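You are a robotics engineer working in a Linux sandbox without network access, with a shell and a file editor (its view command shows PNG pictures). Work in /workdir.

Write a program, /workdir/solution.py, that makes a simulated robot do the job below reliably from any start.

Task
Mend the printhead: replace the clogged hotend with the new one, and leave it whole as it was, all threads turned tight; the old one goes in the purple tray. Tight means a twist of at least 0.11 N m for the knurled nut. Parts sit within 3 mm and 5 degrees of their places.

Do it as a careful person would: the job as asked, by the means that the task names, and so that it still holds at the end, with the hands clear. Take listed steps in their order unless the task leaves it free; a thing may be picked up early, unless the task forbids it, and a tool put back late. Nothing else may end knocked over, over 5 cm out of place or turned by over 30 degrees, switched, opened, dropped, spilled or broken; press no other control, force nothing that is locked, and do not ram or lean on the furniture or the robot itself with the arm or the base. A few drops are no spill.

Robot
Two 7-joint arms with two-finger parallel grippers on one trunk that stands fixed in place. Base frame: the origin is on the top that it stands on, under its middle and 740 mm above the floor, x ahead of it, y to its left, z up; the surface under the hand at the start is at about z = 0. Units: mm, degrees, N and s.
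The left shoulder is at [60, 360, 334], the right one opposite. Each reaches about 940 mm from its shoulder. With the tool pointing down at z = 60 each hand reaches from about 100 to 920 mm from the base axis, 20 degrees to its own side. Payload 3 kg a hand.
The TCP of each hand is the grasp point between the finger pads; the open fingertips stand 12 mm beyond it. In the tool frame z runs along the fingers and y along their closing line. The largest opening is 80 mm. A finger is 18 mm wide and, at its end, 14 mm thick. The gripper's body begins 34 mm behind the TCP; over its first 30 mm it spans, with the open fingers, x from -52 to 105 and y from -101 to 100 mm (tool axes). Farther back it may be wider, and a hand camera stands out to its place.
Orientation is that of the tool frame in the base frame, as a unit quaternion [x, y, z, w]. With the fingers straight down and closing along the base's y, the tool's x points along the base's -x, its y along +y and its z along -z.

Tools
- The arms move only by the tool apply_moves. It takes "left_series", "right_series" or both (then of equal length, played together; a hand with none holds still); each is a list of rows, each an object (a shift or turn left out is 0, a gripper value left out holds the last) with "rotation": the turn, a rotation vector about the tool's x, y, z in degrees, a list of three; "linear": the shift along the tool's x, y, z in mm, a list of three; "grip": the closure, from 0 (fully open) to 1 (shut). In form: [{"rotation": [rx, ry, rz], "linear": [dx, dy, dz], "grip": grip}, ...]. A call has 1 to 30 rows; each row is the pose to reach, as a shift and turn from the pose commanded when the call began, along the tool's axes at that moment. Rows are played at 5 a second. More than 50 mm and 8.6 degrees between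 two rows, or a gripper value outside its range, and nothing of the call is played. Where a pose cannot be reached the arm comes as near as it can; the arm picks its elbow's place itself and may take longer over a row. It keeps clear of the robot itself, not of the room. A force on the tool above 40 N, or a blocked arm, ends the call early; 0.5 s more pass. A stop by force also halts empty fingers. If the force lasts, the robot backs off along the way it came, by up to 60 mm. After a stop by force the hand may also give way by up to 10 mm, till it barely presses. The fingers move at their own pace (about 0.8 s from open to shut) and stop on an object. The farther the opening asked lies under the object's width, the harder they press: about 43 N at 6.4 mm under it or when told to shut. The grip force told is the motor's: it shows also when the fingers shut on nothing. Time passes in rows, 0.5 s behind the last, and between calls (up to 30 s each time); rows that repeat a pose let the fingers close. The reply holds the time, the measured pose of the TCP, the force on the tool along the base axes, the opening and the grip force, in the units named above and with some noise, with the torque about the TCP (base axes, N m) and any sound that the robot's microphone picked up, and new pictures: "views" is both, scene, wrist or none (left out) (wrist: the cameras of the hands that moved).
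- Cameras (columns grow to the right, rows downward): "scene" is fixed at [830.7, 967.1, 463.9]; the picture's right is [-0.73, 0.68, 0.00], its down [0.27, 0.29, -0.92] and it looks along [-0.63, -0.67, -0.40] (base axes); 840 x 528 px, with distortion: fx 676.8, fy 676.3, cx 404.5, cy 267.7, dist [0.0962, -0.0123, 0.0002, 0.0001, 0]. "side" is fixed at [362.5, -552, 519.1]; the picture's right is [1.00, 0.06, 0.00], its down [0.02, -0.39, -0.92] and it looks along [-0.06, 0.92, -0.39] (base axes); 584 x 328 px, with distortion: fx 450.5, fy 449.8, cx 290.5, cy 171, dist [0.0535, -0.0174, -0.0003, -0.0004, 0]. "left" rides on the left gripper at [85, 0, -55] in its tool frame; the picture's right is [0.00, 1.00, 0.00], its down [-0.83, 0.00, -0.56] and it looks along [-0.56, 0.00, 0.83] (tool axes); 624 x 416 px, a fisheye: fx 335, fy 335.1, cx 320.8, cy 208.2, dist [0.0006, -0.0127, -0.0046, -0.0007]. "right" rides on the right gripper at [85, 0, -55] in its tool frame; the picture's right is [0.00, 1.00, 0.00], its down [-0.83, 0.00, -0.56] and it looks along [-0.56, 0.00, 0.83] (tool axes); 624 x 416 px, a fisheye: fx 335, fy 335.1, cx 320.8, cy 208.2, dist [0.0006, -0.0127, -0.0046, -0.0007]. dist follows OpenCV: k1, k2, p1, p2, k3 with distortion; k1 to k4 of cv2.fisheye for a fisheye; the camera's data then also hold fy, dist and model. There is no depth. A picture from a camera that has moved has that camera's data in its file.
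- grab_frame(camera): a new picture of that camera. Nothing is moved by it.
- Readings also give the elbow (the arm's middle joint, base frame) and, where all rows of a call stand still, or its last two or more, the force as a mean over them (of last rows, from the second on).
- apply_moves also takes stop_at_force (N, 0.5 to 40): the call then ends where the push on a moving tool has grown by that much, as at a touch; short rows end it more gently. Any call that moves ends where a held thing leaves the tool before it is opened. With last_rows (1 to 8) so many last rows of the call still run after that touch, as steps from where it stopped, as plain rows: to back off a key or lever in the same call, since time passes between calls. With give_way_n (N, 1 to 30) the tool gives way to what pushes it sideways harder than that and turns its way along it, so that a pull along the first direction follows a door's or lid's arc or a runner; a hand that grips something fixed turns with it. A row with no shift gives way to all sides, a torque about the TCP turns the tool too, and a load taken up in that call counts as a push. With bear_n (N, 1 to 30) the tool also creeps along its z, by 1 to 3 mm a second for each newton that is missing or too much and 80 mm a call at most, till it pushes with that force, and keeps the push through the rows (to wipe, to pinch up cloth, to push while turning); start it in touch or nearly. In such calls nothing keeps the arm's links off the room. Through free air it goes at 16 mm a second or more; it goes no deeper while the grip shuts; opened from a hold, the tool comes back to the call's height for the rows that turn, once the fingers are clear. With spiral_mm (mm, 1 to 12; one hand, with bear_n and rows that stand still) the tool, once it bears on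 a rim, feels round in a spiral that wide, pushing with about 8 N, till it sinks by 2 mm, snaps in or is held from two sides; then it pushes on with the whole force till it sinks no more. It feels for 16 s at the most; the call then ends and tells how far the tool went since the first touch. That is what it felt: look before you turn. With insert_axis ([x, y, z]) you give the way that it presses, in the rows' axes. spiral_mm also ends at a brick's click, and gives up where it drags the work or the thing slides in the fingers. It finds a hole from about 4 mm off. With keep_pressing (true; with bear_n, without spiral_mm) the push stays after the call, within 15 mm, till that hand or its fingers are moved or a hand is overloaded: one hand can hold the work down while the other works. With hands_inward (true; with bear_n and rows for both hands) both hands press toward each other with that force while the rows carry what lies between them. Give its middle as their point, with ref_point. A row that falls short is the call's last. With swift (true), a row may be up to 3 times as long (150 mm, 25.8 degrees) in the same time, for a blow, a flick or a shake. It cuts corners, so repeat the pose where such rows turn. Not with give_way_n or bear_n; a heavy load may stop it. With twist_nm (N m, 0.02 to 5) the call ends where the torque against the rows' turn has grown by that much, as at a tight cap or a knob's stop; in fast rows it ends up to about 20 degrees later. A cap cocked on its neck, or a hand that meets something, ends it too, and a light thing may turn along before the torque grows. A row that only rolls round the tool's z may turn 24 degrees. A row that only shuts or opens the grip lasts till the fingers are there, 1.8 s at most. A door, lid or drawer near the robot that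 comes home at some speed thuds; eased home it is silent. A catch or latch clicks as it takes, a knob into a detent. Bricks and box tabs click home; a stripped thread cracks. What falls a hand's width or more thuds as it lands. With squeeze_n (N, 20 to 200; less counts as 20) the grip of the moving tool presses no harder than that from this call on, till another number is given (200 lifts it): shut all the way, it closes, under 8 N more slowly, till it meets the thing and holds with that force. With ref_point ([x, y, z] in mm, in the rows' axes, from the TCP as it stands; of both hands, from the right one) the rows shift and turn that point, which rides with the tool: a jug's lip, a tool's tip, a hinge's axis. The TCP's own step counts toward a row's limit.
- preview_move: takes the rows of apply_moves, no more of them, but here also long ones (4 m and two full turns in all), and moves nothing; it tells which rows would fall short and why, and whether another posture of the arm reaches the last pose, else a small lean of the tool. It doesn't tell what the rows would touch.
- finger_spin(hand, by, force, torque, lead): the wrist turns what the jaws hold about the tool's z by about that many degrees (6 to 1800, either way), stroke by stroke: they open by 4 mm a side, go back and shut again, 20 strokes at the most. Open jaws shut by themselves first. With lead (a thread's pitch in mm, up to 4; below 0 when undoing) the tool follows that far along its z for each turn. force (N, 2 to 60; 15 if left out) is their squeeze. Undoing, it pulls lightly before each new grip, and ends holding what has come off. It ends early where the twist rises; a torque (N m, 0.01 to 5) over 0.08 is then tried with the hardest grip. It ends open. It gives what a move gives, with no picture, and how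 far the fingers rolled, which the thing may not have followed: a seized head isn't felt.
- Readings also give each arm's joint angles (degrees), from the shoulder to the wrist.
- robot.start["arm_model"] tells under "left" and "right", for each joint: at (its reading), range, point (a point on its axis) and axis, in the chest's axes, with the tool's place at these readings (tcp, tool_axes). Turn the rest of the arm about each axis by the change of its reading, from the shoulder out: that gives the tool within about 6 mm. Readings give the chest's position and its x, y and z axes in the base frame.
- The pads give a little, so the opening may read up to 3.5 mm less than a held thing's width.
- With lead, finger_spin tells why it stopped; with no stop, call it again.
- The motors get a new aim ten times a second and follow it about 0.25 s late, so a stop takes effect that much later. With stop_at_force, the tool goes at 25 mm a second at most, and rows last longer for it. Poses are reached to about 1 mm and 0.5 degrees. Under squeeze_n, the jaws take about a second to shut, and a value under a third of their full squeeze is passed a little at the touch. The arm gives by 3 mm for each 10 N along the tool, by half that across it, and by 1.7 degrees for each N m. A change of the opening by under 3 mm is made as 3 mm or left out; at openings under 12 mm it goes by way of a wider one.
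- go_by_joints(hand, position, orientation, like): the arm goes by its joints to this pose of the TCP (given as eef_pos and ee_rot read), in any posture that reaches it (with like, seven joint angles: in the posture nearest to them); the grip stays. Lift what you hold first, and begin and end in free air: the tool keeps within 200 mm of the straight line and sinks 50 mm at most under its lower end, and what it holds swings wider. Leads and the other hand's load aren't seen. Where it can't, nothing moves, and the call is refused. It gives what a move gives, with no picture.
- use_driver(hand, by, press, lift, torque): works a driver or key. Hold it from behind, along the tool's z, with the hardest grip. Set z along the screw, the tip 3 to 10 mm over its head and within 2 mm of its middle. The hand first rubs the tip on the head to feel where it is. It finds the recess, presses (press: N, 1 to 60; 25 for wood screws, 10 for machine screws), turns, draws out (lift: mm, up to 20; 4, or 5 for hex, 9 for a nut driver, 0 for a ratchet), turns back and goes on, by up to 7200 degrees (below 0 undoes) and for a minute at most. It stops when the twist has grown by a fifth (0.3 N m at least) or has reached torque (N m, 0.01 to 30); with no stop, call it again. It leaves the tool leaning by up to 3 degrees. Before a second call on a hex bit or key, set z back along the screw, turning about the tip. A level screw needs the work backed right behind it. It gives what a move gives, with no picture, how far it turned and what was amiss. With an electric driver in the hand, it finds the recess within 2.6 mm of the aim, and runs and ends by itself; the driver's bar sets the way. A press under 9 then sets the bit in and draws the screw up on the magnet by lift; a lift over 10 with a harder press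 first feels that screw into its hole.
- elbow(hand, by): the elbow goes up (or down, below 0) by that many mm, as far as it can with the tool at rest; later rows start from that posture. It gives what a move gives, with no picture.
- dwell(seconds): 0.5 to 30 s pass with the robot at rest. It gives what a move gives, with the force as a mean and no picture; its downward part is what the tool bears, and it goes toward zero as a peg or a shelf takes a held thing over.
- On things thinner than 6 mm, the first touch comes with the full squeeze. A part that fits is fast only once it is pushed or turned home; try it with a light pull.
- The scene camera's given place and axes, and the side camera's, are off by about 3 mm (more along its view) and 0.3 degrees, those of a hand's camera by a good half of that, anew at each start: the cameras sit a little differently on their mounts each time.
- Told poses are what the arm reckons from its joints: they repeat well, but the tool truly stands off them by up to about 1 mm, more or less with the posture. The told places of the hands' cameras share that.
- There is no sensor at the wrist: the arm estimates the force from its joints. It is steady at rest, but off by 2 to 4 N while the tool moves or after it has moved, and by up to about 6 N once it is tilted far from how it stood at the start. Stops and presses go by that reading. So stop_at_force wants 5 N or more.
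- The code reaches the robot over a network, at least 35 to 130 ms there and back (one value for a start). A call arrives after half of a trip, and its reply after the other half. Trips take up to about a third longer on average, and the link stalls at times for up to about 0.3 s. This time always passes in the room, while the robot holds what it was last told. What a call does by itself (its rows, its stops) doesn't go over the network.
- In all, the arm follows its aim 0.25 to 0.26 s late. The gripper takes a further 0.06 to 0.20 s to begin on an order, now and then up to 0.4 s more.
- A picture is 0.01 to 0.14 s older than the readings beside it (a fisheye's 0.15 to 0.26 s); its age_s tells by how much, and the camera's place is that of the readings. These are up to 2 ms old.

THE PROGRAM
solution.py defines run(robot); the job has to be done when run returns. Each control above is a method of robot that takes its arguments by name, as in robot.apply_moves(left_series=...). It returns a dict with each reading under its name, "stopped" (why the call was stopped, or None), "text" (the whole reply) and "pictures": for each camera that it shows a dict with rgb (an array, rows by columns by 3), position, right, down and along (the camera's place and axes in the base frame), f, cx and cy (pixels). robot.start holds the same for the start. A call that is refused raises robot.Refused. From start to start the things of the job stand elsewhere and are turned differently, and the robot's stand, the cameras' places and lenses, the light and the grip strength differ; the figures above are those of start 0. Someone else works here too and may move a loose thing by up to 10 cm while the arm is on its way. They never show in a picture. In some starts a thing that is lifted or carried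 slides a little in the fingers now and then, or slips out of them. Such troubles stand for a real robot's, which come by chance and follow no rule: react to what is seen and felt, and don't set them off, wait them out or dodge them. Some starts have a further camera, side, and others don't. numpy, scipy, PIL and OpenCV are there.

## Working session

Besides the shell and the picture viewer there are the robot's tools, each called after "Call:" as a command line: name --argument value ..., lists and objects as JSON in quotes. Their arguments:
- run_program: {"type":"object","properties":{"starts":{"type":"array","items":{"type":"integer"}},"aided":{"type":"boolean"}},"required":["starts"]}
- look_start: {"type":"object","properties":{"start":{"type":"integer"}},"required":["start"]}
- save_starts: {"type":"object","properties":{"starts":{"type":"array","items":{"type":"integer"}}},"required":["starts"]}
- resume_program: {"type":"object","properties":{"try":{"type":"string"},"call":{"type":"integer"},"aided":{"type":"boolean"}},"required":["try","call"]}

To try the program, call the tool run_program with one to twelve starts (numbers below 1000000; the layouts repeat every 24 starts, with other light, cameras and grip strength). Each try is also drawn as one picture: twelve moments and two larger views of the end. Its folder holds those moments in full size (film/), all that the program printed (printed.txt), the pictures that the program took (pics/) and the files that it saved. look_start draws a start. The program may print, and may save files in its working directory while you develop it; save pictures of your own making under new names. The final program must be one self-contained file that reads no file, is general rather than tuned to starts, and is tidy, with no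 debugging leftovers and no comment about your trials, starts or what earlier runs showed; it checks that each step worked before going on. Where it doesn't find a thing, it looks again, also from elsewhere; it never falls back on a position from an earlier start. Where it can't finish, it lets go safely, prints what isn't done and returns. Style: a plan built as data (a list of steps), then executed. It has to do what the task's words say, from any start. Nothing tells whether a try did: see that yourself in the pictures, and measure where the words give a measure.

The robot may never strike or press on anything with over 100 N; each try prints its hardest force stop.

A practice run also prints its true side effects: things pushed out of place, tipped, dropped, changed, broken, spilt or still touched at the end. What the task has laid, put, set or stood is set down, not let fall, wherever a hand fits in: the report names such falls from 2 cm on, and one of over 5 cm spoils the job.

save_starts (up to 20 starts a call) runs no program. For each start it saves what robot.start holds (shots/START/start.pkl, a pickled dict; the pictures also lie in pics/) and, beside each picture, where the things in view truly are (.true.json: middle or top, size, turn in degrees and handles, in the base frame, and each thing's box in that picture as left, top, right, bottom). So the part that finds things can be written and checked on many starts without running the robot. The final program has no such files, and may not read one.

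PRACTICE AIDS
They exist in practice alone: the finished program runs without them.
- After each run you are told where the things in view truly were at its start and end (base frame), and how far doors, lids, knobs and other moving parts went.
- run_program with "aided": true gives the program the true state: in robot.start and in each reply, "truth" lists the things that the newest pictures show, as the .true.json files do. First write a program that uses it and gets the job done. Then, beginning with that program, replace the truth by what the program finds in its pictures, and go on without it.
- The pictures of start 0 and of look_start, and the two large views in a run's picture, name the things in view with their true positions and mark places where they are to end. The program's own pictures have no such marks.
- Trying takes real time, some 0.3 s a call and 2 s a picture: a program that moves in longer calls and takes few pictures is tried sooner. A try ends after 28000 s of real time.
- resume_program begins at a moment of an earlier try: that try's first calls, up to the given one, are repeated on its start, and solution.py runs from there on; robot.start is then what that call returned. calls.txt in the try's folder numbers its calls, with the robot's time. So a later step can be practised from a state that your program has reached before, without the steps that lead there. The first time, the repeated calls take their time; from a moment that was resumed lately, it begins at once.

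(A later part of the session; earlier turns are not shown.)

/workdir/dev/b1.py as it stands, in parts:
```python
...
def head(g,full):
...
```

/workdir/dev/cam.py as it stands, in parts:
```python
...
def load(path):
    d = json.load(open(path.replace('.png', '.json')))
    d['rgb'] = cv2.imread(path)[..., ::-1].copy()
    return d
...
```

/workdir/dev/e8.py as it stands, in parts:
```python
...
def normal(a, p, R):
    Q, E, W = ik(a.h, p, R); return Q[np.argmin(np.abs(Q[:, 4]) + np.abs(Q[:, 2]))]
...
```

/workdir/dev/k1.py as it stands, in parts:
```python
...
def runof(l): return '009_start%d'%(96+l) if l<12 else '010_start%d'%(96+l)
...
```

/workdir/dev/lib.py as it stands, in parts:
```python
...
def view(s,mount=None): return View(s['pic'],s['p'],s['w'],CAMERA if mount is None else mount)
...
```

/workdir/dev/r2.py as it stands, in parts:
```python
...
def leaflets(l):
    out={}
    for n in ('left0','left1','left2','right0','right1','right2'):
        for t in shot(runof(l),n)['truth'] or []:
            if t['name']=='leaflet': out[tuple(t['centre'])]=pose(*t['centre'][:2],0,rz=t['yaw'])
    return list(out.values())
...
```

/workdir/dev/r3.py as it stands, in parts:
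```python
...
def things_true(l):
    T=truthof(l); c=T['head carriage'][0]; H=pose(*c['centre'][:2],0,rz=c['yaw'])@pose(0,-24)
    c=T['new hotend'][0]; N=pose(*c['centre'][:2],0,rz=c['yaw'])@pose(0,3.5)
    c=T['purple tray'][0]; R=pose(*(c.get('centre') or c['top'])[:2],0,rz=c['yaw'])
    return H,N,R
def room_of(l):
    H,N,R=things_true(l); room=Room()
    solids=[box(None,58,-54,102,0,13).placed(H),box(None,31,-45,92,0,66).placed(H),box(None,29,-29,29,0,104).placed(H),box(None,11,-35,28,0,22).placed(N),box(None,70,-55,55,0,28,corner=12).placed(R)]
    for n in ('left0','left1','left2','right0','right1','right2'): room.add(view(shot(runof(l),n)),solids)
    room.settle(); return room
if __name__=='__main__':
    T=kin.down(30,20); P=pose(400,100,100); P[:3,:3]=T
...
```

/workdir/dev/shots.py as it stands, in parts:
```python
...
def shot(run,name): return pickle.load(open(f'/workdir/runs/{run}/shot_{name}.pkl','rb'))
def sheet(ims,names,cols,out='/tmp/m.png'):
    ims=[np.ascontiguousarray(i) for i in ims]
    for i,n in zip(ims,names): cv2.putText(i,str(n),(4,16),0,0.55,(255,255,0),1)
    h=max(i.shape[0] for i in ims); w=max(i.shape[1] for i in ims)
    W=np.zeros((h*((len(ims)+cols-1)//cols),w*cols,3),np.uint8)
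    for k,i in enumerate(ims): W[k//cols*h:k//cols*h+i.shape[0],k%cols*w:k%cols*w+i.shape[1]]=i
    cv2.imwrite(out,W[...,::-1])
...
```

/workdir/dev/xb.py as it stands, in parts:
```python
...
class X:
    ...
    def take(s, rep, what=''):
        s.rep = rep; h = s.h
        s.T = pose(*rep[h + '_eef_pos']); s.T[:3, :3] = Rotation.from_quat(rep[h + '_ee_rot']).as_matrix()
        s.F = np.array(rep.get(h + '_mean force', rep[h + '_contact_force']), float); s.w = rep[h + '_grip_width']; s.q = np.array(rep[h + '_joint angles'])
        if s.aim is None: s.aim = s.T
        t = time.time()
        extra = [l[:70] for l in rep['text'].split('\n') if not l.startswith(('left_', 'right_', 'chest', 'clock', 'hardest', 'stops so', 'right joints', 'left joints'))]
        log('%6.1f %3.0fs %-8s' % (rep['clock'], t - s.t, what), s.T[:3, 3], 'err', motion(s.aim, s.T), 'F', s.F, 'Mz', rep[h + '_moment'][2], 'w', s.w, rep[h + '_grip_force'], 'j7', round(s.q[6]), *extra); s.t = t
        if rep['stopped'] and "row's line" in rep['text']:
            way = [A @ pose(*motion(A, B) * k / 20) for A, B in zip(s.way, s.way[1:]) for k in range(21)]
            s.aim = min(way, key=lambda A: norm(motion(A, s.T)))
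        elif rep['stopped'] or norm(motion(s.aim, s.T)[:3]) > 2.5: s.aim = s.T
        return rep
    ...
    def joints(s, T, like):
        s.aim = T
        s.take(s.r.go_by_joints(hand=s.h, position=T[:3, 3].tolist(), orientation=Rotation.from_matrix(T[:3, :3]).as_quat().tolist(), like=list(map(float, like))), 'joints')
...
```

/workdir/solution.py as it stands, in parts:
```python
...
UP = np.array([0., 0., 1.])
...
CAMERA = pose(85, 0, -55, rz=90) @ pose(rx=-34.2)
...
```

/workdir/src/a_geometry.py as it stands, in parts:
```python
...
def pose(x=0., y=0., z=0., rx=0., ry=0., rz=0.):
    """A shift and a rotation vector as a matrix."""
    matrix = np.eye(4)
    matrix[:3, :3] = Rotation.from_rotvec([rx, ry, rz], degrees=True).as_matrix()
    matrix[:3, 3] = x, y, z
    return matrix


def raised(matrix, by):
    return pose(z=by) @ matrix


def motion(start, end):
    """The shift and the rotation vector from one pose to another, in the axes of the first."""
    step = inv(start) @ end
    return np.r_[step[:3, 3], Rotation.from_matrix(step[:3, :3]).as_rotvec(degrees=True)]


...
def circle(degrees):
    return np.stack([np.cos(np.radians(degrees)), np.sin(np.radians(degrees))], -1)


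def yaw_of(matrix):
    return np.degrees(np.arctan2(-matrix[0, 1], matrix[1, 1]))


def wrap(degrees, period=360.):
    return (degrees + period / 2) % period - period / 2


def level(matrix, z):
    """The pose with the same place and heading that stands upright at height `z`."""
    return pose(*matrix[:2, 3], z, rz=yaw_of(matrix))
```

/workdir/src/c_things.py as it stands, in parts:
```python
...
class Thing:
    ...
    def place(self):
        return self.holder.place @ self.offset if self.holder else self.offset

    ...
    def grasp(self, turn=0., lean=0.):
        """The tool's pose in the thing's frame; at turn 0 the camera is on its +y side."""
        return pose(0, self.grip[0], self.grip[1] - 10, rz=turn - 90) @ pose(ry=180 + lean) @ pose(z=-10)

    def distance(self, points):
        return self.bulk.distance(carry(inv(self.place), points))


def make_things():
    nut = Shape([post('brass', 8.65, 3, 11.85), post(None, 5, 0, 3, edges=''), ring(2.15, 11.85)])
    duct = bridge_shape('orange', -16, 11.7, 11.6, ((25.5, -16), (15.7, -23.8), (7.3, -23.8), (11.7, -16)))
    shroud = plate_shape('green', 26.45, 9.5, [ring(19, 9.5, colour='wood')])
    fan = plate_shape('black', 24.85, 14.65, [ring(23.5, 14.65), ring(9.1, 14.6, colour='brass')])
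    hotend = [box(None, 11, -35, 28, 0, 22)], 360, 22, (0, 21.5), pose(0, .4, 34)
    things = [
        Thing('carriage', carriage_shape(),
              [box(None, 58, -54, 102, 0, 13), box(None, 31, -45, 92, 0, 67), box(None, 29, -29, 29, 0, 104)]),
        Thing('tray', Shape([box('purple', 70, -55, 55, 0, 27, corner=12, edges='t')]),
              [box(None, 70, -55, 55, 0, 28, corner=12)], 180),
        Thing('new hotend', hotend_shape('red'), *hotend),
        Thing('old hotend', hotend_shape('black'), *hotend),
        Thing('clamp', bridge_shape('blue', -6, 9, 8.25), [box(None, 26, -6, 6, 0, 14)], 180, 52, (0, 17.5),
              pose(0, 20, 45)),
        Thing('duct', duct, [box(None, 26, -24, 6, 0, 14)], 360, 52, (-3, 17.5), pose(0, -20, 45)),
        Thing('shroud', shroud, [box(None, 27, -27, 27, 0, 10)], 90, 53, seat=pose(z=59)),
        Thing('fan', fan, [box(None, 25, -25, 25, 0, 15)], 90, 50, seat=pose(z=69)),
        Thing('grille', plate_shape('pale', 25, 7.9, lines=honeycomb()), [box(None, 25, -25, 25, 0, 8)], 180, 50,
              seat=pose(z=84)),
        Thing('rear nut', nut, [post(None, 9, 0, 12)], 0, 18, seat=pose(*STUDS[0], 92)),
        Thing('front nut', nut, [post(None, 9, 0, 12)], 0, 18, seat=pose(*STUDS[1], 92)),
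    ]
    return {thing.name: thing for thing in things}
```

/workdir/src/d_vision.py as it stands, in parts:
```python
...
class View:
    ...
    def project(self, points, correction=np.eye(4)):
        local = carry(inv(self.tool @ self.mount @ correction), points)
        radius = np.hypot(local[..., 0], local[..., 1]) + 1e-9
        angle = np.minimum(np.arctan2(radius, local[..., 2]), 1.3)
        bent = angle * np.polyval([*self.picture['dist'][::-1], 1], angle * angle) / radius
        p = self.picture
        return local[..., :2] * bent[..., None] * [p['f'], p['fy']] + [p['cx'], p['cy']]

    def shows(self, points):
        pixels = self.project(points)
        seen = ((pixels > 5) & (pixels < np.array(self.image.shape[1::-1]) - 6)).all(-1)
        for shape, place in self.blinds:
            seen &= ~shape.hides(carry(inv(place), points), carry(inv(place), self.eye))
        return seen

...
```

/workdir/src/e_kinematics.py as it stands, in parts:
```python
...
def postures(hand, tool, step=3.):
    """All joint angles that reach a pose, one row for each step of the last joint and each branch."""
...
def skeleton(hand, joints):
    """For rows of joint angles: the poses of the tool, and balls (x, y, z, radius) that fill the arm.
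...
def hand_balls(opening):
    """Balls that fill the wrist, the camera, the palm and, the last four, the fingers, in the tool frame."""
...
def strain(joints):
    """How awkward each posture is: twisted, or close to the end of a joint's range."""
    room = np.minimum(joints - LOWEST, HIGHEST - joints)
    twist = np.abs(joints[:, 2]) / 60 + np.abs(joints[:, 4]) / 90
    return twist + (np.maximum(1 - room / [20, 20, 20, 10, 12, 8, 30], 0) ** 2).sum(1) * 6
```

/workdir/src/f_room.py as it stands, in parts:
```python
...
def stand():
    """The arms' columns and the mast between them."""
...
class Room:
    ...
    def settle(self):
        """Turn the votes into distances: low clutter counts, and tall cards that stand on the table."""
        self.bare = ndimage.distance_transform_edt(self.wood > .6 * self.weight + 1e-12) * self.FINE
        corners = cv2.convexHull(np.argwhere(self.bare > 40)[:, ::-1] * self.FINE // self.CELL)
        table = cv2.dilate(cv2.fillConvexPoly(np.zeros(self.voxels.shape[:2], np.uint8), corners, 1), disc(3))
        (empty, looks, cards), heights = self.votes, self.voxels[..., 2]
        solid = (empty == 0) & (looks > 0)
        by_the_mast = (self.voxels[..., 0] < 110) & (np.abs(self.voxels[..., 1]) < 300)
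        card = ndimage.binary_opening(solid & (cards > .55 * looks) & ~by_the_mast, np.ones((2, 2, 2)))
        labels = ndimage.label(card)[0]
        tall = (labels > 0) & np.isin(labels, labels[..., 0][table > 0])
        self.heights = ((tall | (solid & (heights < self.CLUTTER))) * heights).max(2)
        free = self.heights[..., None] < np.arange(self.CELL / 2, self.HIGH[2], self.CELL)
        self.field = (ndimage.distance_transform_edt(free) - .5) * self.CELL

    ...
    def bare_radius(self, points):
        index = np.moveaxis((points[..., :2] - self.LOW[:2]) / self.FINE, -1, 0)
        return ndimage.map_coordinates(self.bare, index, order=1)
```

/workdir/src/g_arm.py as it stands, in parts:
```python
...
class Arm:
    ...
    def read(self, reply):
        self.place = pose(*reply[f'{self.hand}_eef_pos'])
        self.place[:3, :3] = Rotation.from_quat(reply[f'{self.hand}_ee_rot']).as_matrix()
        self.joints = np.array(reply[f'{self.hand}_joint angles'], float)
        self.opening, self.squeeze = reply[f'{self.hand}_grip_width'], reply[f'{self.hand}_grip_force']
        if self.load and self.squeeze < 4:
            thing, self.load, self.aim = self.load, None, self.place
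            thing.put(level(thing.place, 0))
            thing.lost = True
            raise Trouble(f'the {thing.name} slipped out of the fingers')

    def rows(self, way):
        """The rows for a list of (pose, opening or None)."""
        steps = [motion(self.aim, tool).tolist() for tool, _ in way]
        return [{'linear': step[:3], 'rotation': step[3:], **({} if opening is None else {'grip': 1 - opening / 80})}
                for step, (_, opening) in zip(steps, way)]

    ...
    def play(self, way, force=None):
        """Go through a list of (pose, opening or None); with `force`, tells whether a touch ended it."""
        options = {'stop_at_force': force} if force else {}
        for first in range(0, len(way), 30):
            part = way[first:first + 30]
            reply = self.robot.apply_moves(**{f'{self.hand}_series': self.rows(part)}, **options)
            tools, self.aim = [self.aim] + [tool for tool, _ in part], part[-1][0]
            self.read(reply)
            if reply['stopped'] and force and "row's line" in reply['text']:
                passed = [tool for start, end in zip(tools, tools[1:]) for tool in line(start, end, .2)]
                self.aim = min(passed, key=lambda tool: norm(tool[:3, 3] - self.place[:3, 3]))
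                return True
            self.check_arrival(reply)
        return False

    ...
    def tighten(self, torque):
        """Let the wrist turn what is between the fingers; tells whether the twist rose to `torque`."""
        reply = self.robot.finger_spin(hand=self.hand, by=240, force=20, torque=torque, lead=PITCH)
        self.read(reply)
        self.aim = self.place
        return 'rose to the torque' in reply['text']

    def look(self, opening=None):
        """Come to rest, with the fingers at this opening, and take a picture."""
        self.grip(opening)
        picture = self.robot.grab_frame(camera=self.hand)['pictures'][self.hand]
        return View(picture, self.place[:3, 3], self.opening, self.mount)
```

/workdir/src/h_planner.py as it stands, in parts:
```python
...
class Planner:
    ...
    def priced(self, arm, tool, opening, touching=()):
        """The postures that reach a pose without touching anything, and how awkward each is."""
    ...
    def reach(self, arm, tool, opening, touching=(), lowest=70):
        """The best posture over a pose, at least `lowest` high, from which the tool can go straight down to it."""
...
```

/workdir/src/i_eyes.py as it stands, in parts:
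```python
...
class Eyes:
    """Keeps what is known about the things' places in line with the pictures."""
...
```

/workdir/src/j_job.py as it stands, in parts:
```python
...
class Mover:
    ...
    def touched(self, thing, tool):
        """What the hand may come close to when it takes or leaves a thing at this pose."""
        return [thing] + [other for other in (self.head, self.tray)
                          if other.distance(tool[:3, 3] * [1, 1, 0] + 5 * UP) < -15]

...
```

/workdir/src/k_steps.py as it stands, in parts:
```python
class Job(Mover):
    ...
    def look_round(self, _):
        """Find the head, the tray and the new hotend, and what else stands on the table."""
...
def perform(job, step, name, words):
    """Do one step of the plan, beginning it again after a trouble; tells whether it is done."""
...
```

```bash
cd /workdir && wc -l src/*.py && cat > dev/mock.py <<'E'
from r3 import *
import traceback, builtins
NAMES=('left0','right0','right1','right2','left1','left2')
class Refused(Exception): pass
def leaflet_gap(Ls,balls):
    out=np.inf
    for L in Ls:
        p=carry(inv(L),balls[...,:3]); a=np.array([-96,0.]); b=np.array([96,265.]); q=p[...,1:]
        def seg(a,b):
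            t=np.clip((q-a)@(b-a)/((b-a)@(b-a)),0,1); return norm(q-a-t[...,None]*(b-a),axis=-1)
        d=np.minimum(seg(a,b),seg(np.array([96,0.]),b)); d=np.hypot(d,np.maximum(np.abs(p[...,0])-210,0))
        out=np.minimum(out,(d-balls[...,3]).min())
    return out
class Mock:
    Refused=Refused
    def __init__(s,l,seed=0,move=0,slip=0):
        s.l=l; s.rng=np.random.default_rng(seed); s.move=move; s.slip=slip; s.L=leaflets(l)
        st=pickle.load(open(f'/workdir/shots/{l}/start.pkl','rb')); s.q={h:np.array(st[h+'_joint angles'],float) for h in MIRROR}
        s.T={h:skeleton(h,s.q[h][None])[0][0] for h in MIRROR}; s.w={h:80. for h in MIRROR}; s.held={h:None for h in MIRROR}
        s.th=make_things(); H,N,R=things_true(l); s.P={n:H@t.seat for n,t in s.th.items() if t.seat is not None}; s.P.update({'carriage':H,'new hotend':N,'tray':R})
        s.clock=0; s.calls=0; s.pics=0; s.gap=np.inf; s.gapat=None; s.wound={'front nut':0,'rear nut':0}; s.start=s.reply(); s.swings=0; s.strokes=0; s.step=''
    def reply(s,stopped=None,text=''):
        r={'stopped':stopped,'text':text,'clock':s.clock}
        for h in MIRROR:
            r.update({h+'_eef_pos':s.T[h][:3,3].tolist(),h+'_ee_rot':Rotation.from_matrix(s.T[h][:3,:3]).as_quat().tolist(),h+'_joint angles':s.q[h].tolist(),h+'_grip_width':s.w[h],h+'_grip_force':20. if s.held[h] else 0.,h+'_contact_force':[0,0,0],h+'_moment':[0,0,0]})
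        return r
    def solve(s,h,T,q,lim=40):
        Q=postures(h,T,2.)
        if not len(Q): return None
        k=(((Q-q)**2).sum(1)).argmin(); return Q[k] if np.abs(Q[k]-q).max()<lim else None
    def check(s,h,Q):
        t,b=skeleton(h,Q); hb=hand_balls(s.w[h]); hs=np.tile(hb,(len(Q),1,1)); hs[...,:3]=hb[:,:3]@t[:,:3,:3].swapaxes(1,2)+t[:,None,:3,3]
        g=leaflet_gap(s.L,np.concatenate([hs,b[:,3:]],1))
        if g<s.gap: s.gap=g; s.gapat=s.step
    def tools(s,k): (key,rows),=[(a,b) for a,b in k.items() if a.endswith('series')]; h=key[:-7]; return h,rows,[s.T[h]@pose(*r['linear'],*r['rotation']) for r in rows]
    def preview_move(s,**k):
        h,rows,Ts=s.tools(k); q=s.q[h]
        for i,T in enumerate(Ts):
            q=s.solve(h,T,q)
            if q is None: return {'text':'hand would fall short: row %d'%(i+1)}
        return {'text':'every row is in reach'}
    def carry(s,h):
        if s.held[h]: s.P[s.held[h][0]]=s.T[h]@s.held[h][1]
    def onhead(s,P): return norm((inv(s.P['carriage'])@P)[:2,3])<45
    def drop(s,h):
        n=s.held[h][0]; s.held[h]=None; P=s.P[n]; t=s.th[n]
        if s.onhead(P):
            m=motion(s.P['carriage']@t.seat,P); assert norm(m[:2])<1.5,(n,m)
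            s.P[n]=s.P['carriage']@raised(t.seat,0 if t.period else min(s.wound[n],THREAD))
        else: s.P[n]=level(P,0)
    def apply_moves(s,stop_at_force=None,**k):
        h,rows,Ts=s.tools(k); assert 1<=len(rows)<=30; s.calls+=1; s.clock+=.5
        for r,T in zip(rows,Ts):
            m=motion(s.T[h],T); assert norm(m[:3])<=50 and (norm(m[3:])<=8.6 or norm(m[3:5])<.01 and abs(m[5])<=24.001),m
            s.clock+=.2; q=s.solve(h,T,s.q[h])
            if q is None: return s.reply()
            if s.held[h] and s.held[h][0] in s.wound and s.onhead(s.P[s.held[h][0]]) and s.P[s.held[h][0]][2,3]<98:
                n=s.held[h][0]; s.wound[n]=np.clip(s.wound[n]-m[5]*PITCH/360,0,THREAD+.01)
                if s.wound[n]<THREAD and m[2]<-1 and stop_at_force: return s.reply('force',"row's line")
            if stop_at_force and s.onhead(T) and T[2,3]<(67.5 if norm((inv(s.P['carriage'])@T)[:2,3])>10 else 60) and m[2]>0: return s.reply('force',"row's line")
            s.T[h],s.q[h]=T,q; s.carry(h); s.check(h,q[None])
            if s.move and T[2,3]<100 and norm((T-s.P['new hotend'])[:2,3])<20:
                s.move=0
                for _ in range(99):
                    P=pose(*circle(s.rng.uniform(0,360))*s.rng.uniform(50,100))@s.P['new hotend']@pose(rz=s.rng.uniform(-30,30))
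                    if all(s.th[n].bulk.distance(carry(inv(s.P[n]),P[:3,3]+5*UP))>s.th['new hotend'].radius+12 for n in s.P if n!='new hotend') and stand().distance(P[:3,3]+5*UP)>60 and leaflet_gap(s.L,np.r_[P[:3,3],60][None])>0 and s.job.planner.room.bare_radius(P[None,:3,3])>20: s.P['new hotend']=P; break
            if 'grip' in r:
                w=80*(1-r['grip']); assert 0<=w<=80
                if s.held[h] and w>s.th[s.held[h][0]].width: s.drop(h)
                if not s.held[h]:
                    c=[(norm((s.P[n]@t.grasp()-T)[:3,3]),n) for n,t in s.th.items() if t.width>w and s.w[h]>t.width]
                    if c and min(c)[0]<(12 if 'hot' in min(c)[1] else 7):
                        n=min(c)[1]; t=s.th[n]; P=s.P[n]; ax=T[:3,1]; yaw=np.degrees(np.arctan2(ax[1],ax[0]))
                        P=P@pose(rz=wrap(yaw-yaw_of(P),180)); s.held[h]=n,inv(T)@P; s.w[h]=t.width-1; s.strokes+=not t.period
                    else: s.w[h]=w
        return s.reply()
    def go_by_joints(s,hand,position,orientation,like):
        like=np.array(like); T=skeleton(hand,like[None])[0][0]; s.calls+=1; s.swings+=1; s.clock+=.7+np.abs(like-s.q[hand]).max()/43
        s.check(hand,np.linspace(s.q[hand],like,40)); s.T[hand],s.q[hand]=T,like; s.carry(hand)
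        if s.held[hand] and s.slip and not s.onhead(T) and s.rng.random()<s.slip and s.job.planner.room.bare_radius(T[None,:3,3])>40:
            n=s.held[hand][0]; s.drop(hand); s.P[n]=pose(*s.rng.normal(0,8,2))@s.P[n]@pose(rz=s.rng.normal(0,20)); return s.reply('lost','lost')
        return s.reply()
    def finger_spin(s,hand,**k): s.clock+=20; return s.reply(None,'rose to the torque')
    def grab_frame(s,camera):
        s.pics+=1
        for n in NAMES:
            sh=SHOTS.setdefault((s.l,n),None) or SHOTS.__setitem__((s.l,n),shot(runof(s.l),n)) or SHOTS[s.l,n]
            if n.startswith(camera) and norm(sh['p']-s.T[camera][:3,3])<3: return {'pictures':{camera:sh['pic']}}
        C=(s.T[camera]@CAMERA)[:3,:3]; return {'pictures':{camera:dict(sh['pic'],rgb=sh['pic']['rgb'],right=C[:,0],down=C[:,1],along=C[:,2],fake=True)}}
SHOTS={}
real_sightings=Eyes.sightings
def m_match(self,view,thing,guess,spans,slack,shape=None):
    P=W.P[thing.name]; per=thing.period
    P=P@pose(rz=(lambda d: d-wrap(d,per) if per else d)(yaw_of(guess)-yaw_of(P))) if abs(P[2,2])>.99 else P
    m=np.abs(motion(guess,P)); ok=(m[:3]<np.array(spans[:3])+2.5+np.array([0,0,3])).all() and m[5]<spans[5]+3 and view.shows(carry(P,[[0,0,20 if thing.radius<50 else 60]])).all()|(thing.radius>60)|bool(thing.holder)
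    return (.8,P@pose(*W.rng.normal(0,.15,2))) if ok else (.1,guess)
def m_sightings(self,views,thing,middle,span):
    if not views[-1].picture.get('fake'): return real_sightings(self,views,thing,middle,span)
    P=W.P[thing.name]; px=[v.project(P[None,:3,3])[0] for v in views]
    return [pose(*W.rng.normal(0,1,2))@P@pose(rz=W.rng.normal(0,3))] if any(10<u<614 and 10<v<287 for u,v in px) and np.abs(P[:2,3]-middle[:2]).max()<span else []
def m_cal(self,arm,views,places): self.head.put(W.P['carriage']); arm.doubt=.5
Eyes.match,Eyes.sightings,Eyes.calibrate=m_match,m_sightings,m_cal
def trial(l,verbose=False,**k):
    global W
    W=Mock(l,**k); job=W.job=Job(W); out=[]; t0=time.time(); notes=[]
    globals()['print']=lambda *a: notes.append(' '.join(map(str,a)))
    ok=True; tm=[]
    for step in PLAN:
        W.step=step[2]; t=time.time(); c=W.clock; sw=W.swings
        try: ok=perform(job,*step)
        except Exception: notes.append(traceback.format_exc()[-700:]); ok=False
        tm.append(time.time()-t)
        if verbose:
            th=job.things[step[1]]; builtins.print('  %-40s %.1fs cpu %.0f sim %d swings'%(step[2],tm[-1],W.clock-c,W.swings-sw),th.place[:3,3] if th.offset is not None else '',*[(a.hand[0],a.joints.round().astype(int).tolist()) for a in job.arms if np.abs(a.joints-a.rest).max()>40])
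        if not ok: break
    del globals()['print']
    print(l,'OK ' if ok else 'FAIL '+step[2],job.worker and job.worker.hand,'sim %.0f calls %d swings %d pics %d strokes %d cpu %.0f max %.0f leaflet %.0f (%s)'%(W.clock,W.calls,W.swings,W.pics,W.strokes,time.time()-t0,max(tm),W.gap,W.gapat))
    for n in dict.fromkeys(notes): print('     ',n[:900],'x%d'%notes.count(n))
    return job
if __name__=='__main__':
    kw={a.split('=')[0]:float(a.split('=')[1]) if '.' in a else int(a.split('=')[1]) for a in sys.argv[1:] if '=' in a}
    for l in [int(a) for a in sys.argv[1:] if a.isdigit()] or range(24): trial(l,'-v' in sys.argv,**kw)
E
python3 dev/mock.py 4 -v
```

```text
   79 src/a_geometry.py
  103 src/b_shapes.py
  103 src/c_things.py
  236 src/d_vision.py
   92 src/e_kinematics.py
   74 src/f_room.py
  101 src/g_arm.py
  146 src/h_planner.py
  118 src/i_eyes.py
  210 src/j_job.py
  319 src/k_steps.py
 1581 total
  find the things                          6.7s cpu 28 sim 10 swings [ 572. -362.    0.]
Trying to measure the head: no hand gets at the head
Trying to measure the head: no hand gets at the head
Trying to measure the head: no hand gets at the head
Trying to measure the head: no hand gets at the head
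Trying to measure the head: no hand gets at the head
Trying to measure the head: no hand gets at the head
  measure the head                         1.5s cpu 0 sim 0 swings [ 572. -362.    0.]
4 FAIL measure the head left sim 28 calls 18 swings 10 pics 6 strokes 0 cpu 8 max 7 leaflet 87 (find the things)
```

```bash
cd /workdir && sed -i 's/if other.distance(tool\[:3, 3\] \* \[1, 1, 0\] + 5 \* UP) < -15\]/if other.distance(tool[:3, 3] * [1, 1, 0] + 14 * UP) < -7]/' src/j_job.py && sed -i "s/    globals()\['print'\]=lambda/    import lib\n    lib.print=lambda/; s/    del globals()\['print'\]/    del lib.print/" dev/mock.py && python3 dev/mock.py 4 -v
```

```text
  find the things                          6.4s cpu 28 sim 10 swings [ 572. -362.    0.]
  measure the head                         1.2s cpu 20 sim 6 swings [ 572.19 -362.73    0.  ] ('r', [3, 10, -3, 135, 1, 35, 1])
  undo the front nut                       2.3s cpu 62 sim 2 swings [ 692.49 -314.44    0.  ] ('r', [6, 39, -2, 107, 2, 34, -175])
  undo the rear nut                        2.9s cpu 65 sim 2 swings [ 668.68 -458.72    0.  ] ('r', [-10, 36, 0, 111, 0, 32, -169])
  take off the grille                      3.0s cpu 21 sim 2 swings [ 572.02 -170.75    0.  ] ('r', [22, 28, -2, 127, 2, 25, -9])
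  take off the fan                         1.3s cpu 20 sim 2 swings [ 788.19 -362.85    0.  ] ('r', [1, 53, -1, 80, 1, 47, -29])
  take off the shroud                      2.2s cpu 21 sim 2 swings [548.37 -50.77   0.  ] ('r', [29, 32, 3, 120, -4, 28, 7])
  take off the cooling duct                2.2s cpu 22 sim 2 swings [ 788.29 -242.85    0.  ] ('r', [10, 54, 0, 76, 0, 50, -19])
  take off the neck clamp                  4.0s cpu 22 sim 2 swings [ 716.13 -410.73    0.  ] ('r', [-1, 41, -4, 101, 4, 38, -35])
  put the clogged hotend in the purple tray 2.8s cpu 28 sim 6 swings [377.75 -81.06   3.5 ] ('r', [117, 39, -66, 145, 68, 38, 15])
  put in the new hotend                    1.0s cpu 32 sim 5 swings [ 571.75 -362.97   34.  ] ('r', [-10, 14, 10, 135, -5, 31, -25])
  put on the neck clamp                    0.8s cpu 22 sim 2 swings [ 554.54 -372.06   45.  ] ('r', [-10, 12, 8, 139, -3, 29, -27])
  put on the cooling duct                  0.8s cpu 23 sim 2 swings [ 589.77 -353.5    45.  ] ('r', [-10, 17, 11, 131, -6, 32, -23])
  put on the shroud                        0.8s cpu 22 sim 2 swings [ 572.02 -362.95   59.  ] ('r', [2, 14, -2, 135, 1, 31, -29])
  put on the fan                           0.7s cpu 22 sim 2 swings [ 572.02 -362.74   69.  ] ('r', [14, 15, -14, 135, 7, 31, -33])
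  put on the grille                        0.7s cpu 19 sim 2 swings [ 572.17 -362.76   84.  ] ('r', [2, 14, -2, 135, 1, 31, -29])
  turn the rear nut tight                  3.4s cpu 98 sim 2 swings [ 564.03 -389.74   92.  ] ('r', [20, 14, -22, 136, 11, 31, 75])
  turn the front nut tight                 3.3s cpu 102 sim 2 swings [ 580.21 -335.58   92.  ] ('r', [19, 16, -16, 133, 8, 32, 71])
  take the hands away                      0.1s cpu 5 sim 2 swings [ 572.05 -362.81    0.  ]
4 OK  right sim 654 calls 354 swings 57 pics 51 strokes 42 cpu 40 max 6 leaflet 55 (measure the head)
```

```bash
cd /workdir && cat > dev/t3.py <<'E'
from mock import *
job=trial(4); a=job.worker; t=job.things['old hotend']; g=t.grasp()
a.joints=np.array([-10,14,10,135,-5,31,-25.])
for turn in range(0,360,60):
    tool=job.tray.place@pose(z=4,rz=turn)@g
    print(turn,job.reach(a,t,tool))
    for z in (25.5,45,75,105,132,155):
        Q,c=job.planner.priced(a,raised(tool,z-25.5),34,job.touched(t,tool)); print('    ',z,len(Q),Q[c.argmin()].round() if len(Q) else '',c.min(initial=99).round(2))
    if turn>100: break
E
python3 dev/t3.py
```

```text
4 OK  right sim 654 calls 354 swings 57 pics 51 strokes 42 cpu 44 max 7 leaflet 55 (measure the head)
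0 Reach(cost=np.float64(4.41981869867246), joints=array([136.17,  47.31, -90.09, 146.64,  63.04,  55.56, -44.  ]))
     25.5 11 [115.  50. -61. 142.  81.  43. -54.] 2.85
     45 8 [111.  39. -58. 144.  70.  34. -49.] 3.82
     75 2 [122.  45. -71. 145.  72.  45. -49.] 4.05
     105 7 [126.  38. -76. 147.  63.  43. -44.] 3.89
     132 37 [  9.   2.  32. 152.  -2.  26.   1.] 1.36
     155 37 [ 71.  -2. -30. 152.  -2.  30.   1.] 0.54
60 Reach(cost=np.float64(4.419818698672459), joints=array([ 136.17,   47.31,  -90.09,  146.64,   63.04,   55.56, -104.  ]))
     25.5 10 [ 115.   50.  -61.  142.   81.   43. -114.] 2.85
     45 6 [ 111.   39.  -58.  144.   70.   34. -109.] 3.82
     75 2 [ 122.   45.  -71.  145.   72.   45. -109.] 4.05
     105 7 [ 126.   38.  -76.  147.   63.   43. -104.] 3.89
     132 37 [  9.   2.  32. 152.  -2.  26. -59.] 1.36
     155 37 [ 71.  -2. -30. 152.  -2.  30. -59.] 0.52
120 Reach(cost=np.float64(4.419818698672422), joints=array([ 136.17,   47.31,  -90.09,  146.64,   63.04,   55.56, -164.  ]))
     25.5 13 [ 115.   50.  -61.  142.   81.   43. -174.] 2.85
     45 9 [ 111.   39.  -58.  144.   70.   34. -169.] 3.82
     75 2 [ 122.   45.  -71.  145.   72.   45. -169.] 4.05
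     105 7 [ 126.   38.  -76.  147.   63.   43. -164.] 3.89
     132 37 [   9.    2.   32.  152.   -2.   26. -119.] 1.36
     155 37 [  71.   -2.  -30.  152.   -2.   30. -119.] 0.52
```

```bash
cd /workdir && cat > dev/t3.py <<'E'
from mock import *
W=Mock(4); import mock; mock.W=W; job=W.job=Job(W); job.look_round(None); a=job.arms[1]; t=job.things['old hotend']; g=t.grasp()
tool=job.tray.place@pose(z=4)@g
Q=postures('right',tool,5.); q=Q[strain(Q).argmin()]; print(q); tl,b=skeleton('right',q[None]); b=b[0]
R=job.planner.room
print(np.c_[b,R.distance(b[:,:3])-b[:,3],R.stand.distance(b[:,:3])-b[:,3],[leaflet_gap(W.L,x[None]) for x in b]])
i0,j0=((np.array([180,-420])-R.LOW[:2])//12).astype(int); print(R.heights[i0:i0+16,j0:j0+22].astype(int))
print(W.L[0][:2,3],yaw_of(W.L[0]))
E
python3 dev/t3.py
```

```text
[ 40.2   21.22   0.25 149.71  -0.58   9.07   1.  ]
[[  16.11 -308.06  334.     62.    160.89  -54.    150.98]
 [ 103.89 -411.94  334.     62.    130.73  -54.     33.41]
 [ 101.48 -324.95  473.83   65.    181.51   68.83  190.64]
 [ 205.89 -236.26  598.7    80.    108.82  210.11  331.37]
 [ 282.66 -170.61  489.25   60.    126.11  216.12  338.6 ]
 [ 293.37 -161.31  400.38   65.     48.46  188.78  293.08]
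 [ 304.07 -152.    311.5    70.    -34.25  190.68  247.66]
 [ 284.06 -109.77  232.5    58.      0.23  198.11  243.59]
 [ 343.11 -177.7   232.5    58.    -34.17  218.73  210.18]]
[[ 78  90 102 102   0   0   0   0   6  18  18  18  30   0   0   0   0   0   0   0   0   0]
 [ 90 102 114 126 138 150 150   0   6  30  42  42  30   0   0   0   0   0   0   0   0   0]
 [102 114 126 138 138 150 162 174 186 186  42  42  42  42   0   0   0   0   0   0   0   0]
 [114 126 138 138 150 162 174 186 198 198 210 210  42  42   0   0   0   0   0   0   0   0]
 [126 138 138 150 162 174 186 198 198 210 222 234 246 258 258   0   0   0   0   0   0   0]
 [138 138 150 162 174 186 198 198 210 222 234 246 258 270 270 282 282   0   0   0   0   0]
 [138 150 162 174 186 198 198 210 222 234 246 258 258 270 282 282 282 282   0   0   0   0]
 [150 162 174 186 198 210 210 222 234 246 258 270 270 282 282 282 282 282 282 282   0   0]
 [162 174 186 198 210 210 222 234 246 258 270 270 282 282 282 282 282 282 282 282 282   0]
 [174 186 198 210 222 222 234 246 258 270 270 282 282 282 282 282 282 282 282 282 282   0]
 [186 198 210 222 222 234 246 258 270 282 282 282 282 282 282 282 282 282 282 282   0   0]
 [198 210 222 234 234 246 258 270 282 282 282 282 282 282 282 282 282 282 282   0   0   0]
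 [210 222 234 246 258 258 270 282 282 282 282 282 282 282 282 282 282 282 282   0   0   0]
 [222 234 246 258 270 270 282 282 282 282 282 282 282 282 282 282 282 282   0   0   0   0]
 [234 246 258 270 282 282 282 282 282 282 282 282 282 282 282 282 282   0   0   0   0   0]
 [258 258 270 282 282 282 282 282 282 282 282 282 282 282 282 282 282   0   0   0   0   0]]
[ 360. -526.] 142.0
```

```bash
cd /workdir && python3 - <<'E'
s=open('src/f_room.py').read()
s=s.replace("""        self.heights = ((tall | (solid & (heights < self.CLUTTER))) * heights).max(2)
""","""        overhang = self.bare_radius(self.voxels[:, :, 0]) > 16
        self.heights = ((tall | (solid & (heights < self.CLUTTER))) * heights).max(2) * ~overhang
""")
open('src/f_room.py','w').write(s)
E
cat > dev/r4.py <<'E'
from r3 import *
ims=[]
for l in range(24):
    room=room_of(l); H,N,R=things_true(l); out=[]
    for L in leaflets(l):
        if norm((L-H)[:2,3])>520: continue
        g=np.array([[x,y,z] for x in np.linspace(-210,210,22) for h in np.linspace(.1,1,10) for y,z in ((-96+192*h,265*h),)]); d=room.distance(carry(L,g)); k=d.argmax()
        out.append('worst %.0f at %s, >10: %.0f%%'%(d[k],g[k].round(),100*(d>10).mean()))
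    print(l,out)
    im=cv2.applyColorMap((room.heights/290*255).astype(np.uint8),cv2.COLORMAP_TURBO)[...,::-1]; im=cv2.resize(im,None,fx=3,fy=3,interpolation=0).copy()
    im[(room.bare>40)&(cv2.resize(room.heights,None,fx=3,fy=3,interpolation=0)==0)]=(150,120,60)
    px=lambda p: np.rint((p[...,:2]-room.LOW[:2])/4).astype(np.int32)[...,::-1]
    for L in leaflets(l): cv2.polylines(im,[px(carry(L,[[-210,-96,0],[210,-96,0],[210,96,0],[-210,96,0]]))],True,(255,255,255))
    cv2.circle(im,px(H[:3,3]).tolist(),34,(0,255,0)); cv2.circle(im,px(N[:3,3]).tolist(),6,(255,0,0),-1); cv2.circle(im,px(R[:3,3]).tolist(),14,(255,0,255))
    for y in (-360,0,360): cv2.circle(im,px(np.array([60*(y!=0),y,0])).tolist(),16,(255,255,255),2)
    ims.append(im[::-1,::-1][40:290,50:440])
sheet(ims,range(24),4)
E
python3 dev/r4.py
```

```text
0 ['worst 64 at [-210.   96.  265.], >10: 11%']
1 ['worst 64 at [ 90.  96. 265.], >10: 20%']
2 ['worst 42 at [210.  96. 265.], >10: 10%']
3 ['worst 71 at [-210.   96.  265.], >10: 14%']
4 ['worst 164 at [210.  96. 265.], >10: 28%', 'worst 160 at [210.  96. 265.], >10: 27%']
5 ['worst 80 at [170.  96. 265.], >10: 22%']
6 ['worst 70 at [-210.   96.  265.], >10: 7%']
7 ['worst 66 at [-210.   96.  265.], >10: 7%']
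8 ['worst 87 at [ 70.  96. 265.], >10: 20%']
9 ['worst 84 at [210.  96. 265.], >10: 20%']
10 ['worst 184 at [210.  96. 265.], >10: 30%']
11 ['worst 108 at [-210.   96.  265.], >10: 20%']
12 ['worst 81 at [-210.   96.  265.], >10: 15%']
13 ['worst 76 at [ 10.  96. 265.], >10: 25%']
14 ['worst 168 at [210.  96. 265.], >10: 30%', 'worst 132 at [210.  96. 265.], >10: 25%']
15 ['worst 133 at [170.  96. 265.], >10: 23%']
16 ['worst 56 at [210.  96. 265.], >10: 13%']
17 ['worst 45 at [210.  96. 265.], >10: 14%']
18 ['worst 126 at [-210.   96.  265.], >10: 14%']
19 ['worst 38 at [-210.   96.  265.], >10: 11%']
20 []
21 ['worst 89 at [170.  96. 265.], >10: 21%']
22 ['worst 176 at [210.  96. 265.], >10: 29%']
23 ['worst 113 at [170.  96. 265.], >10: 22%']
```

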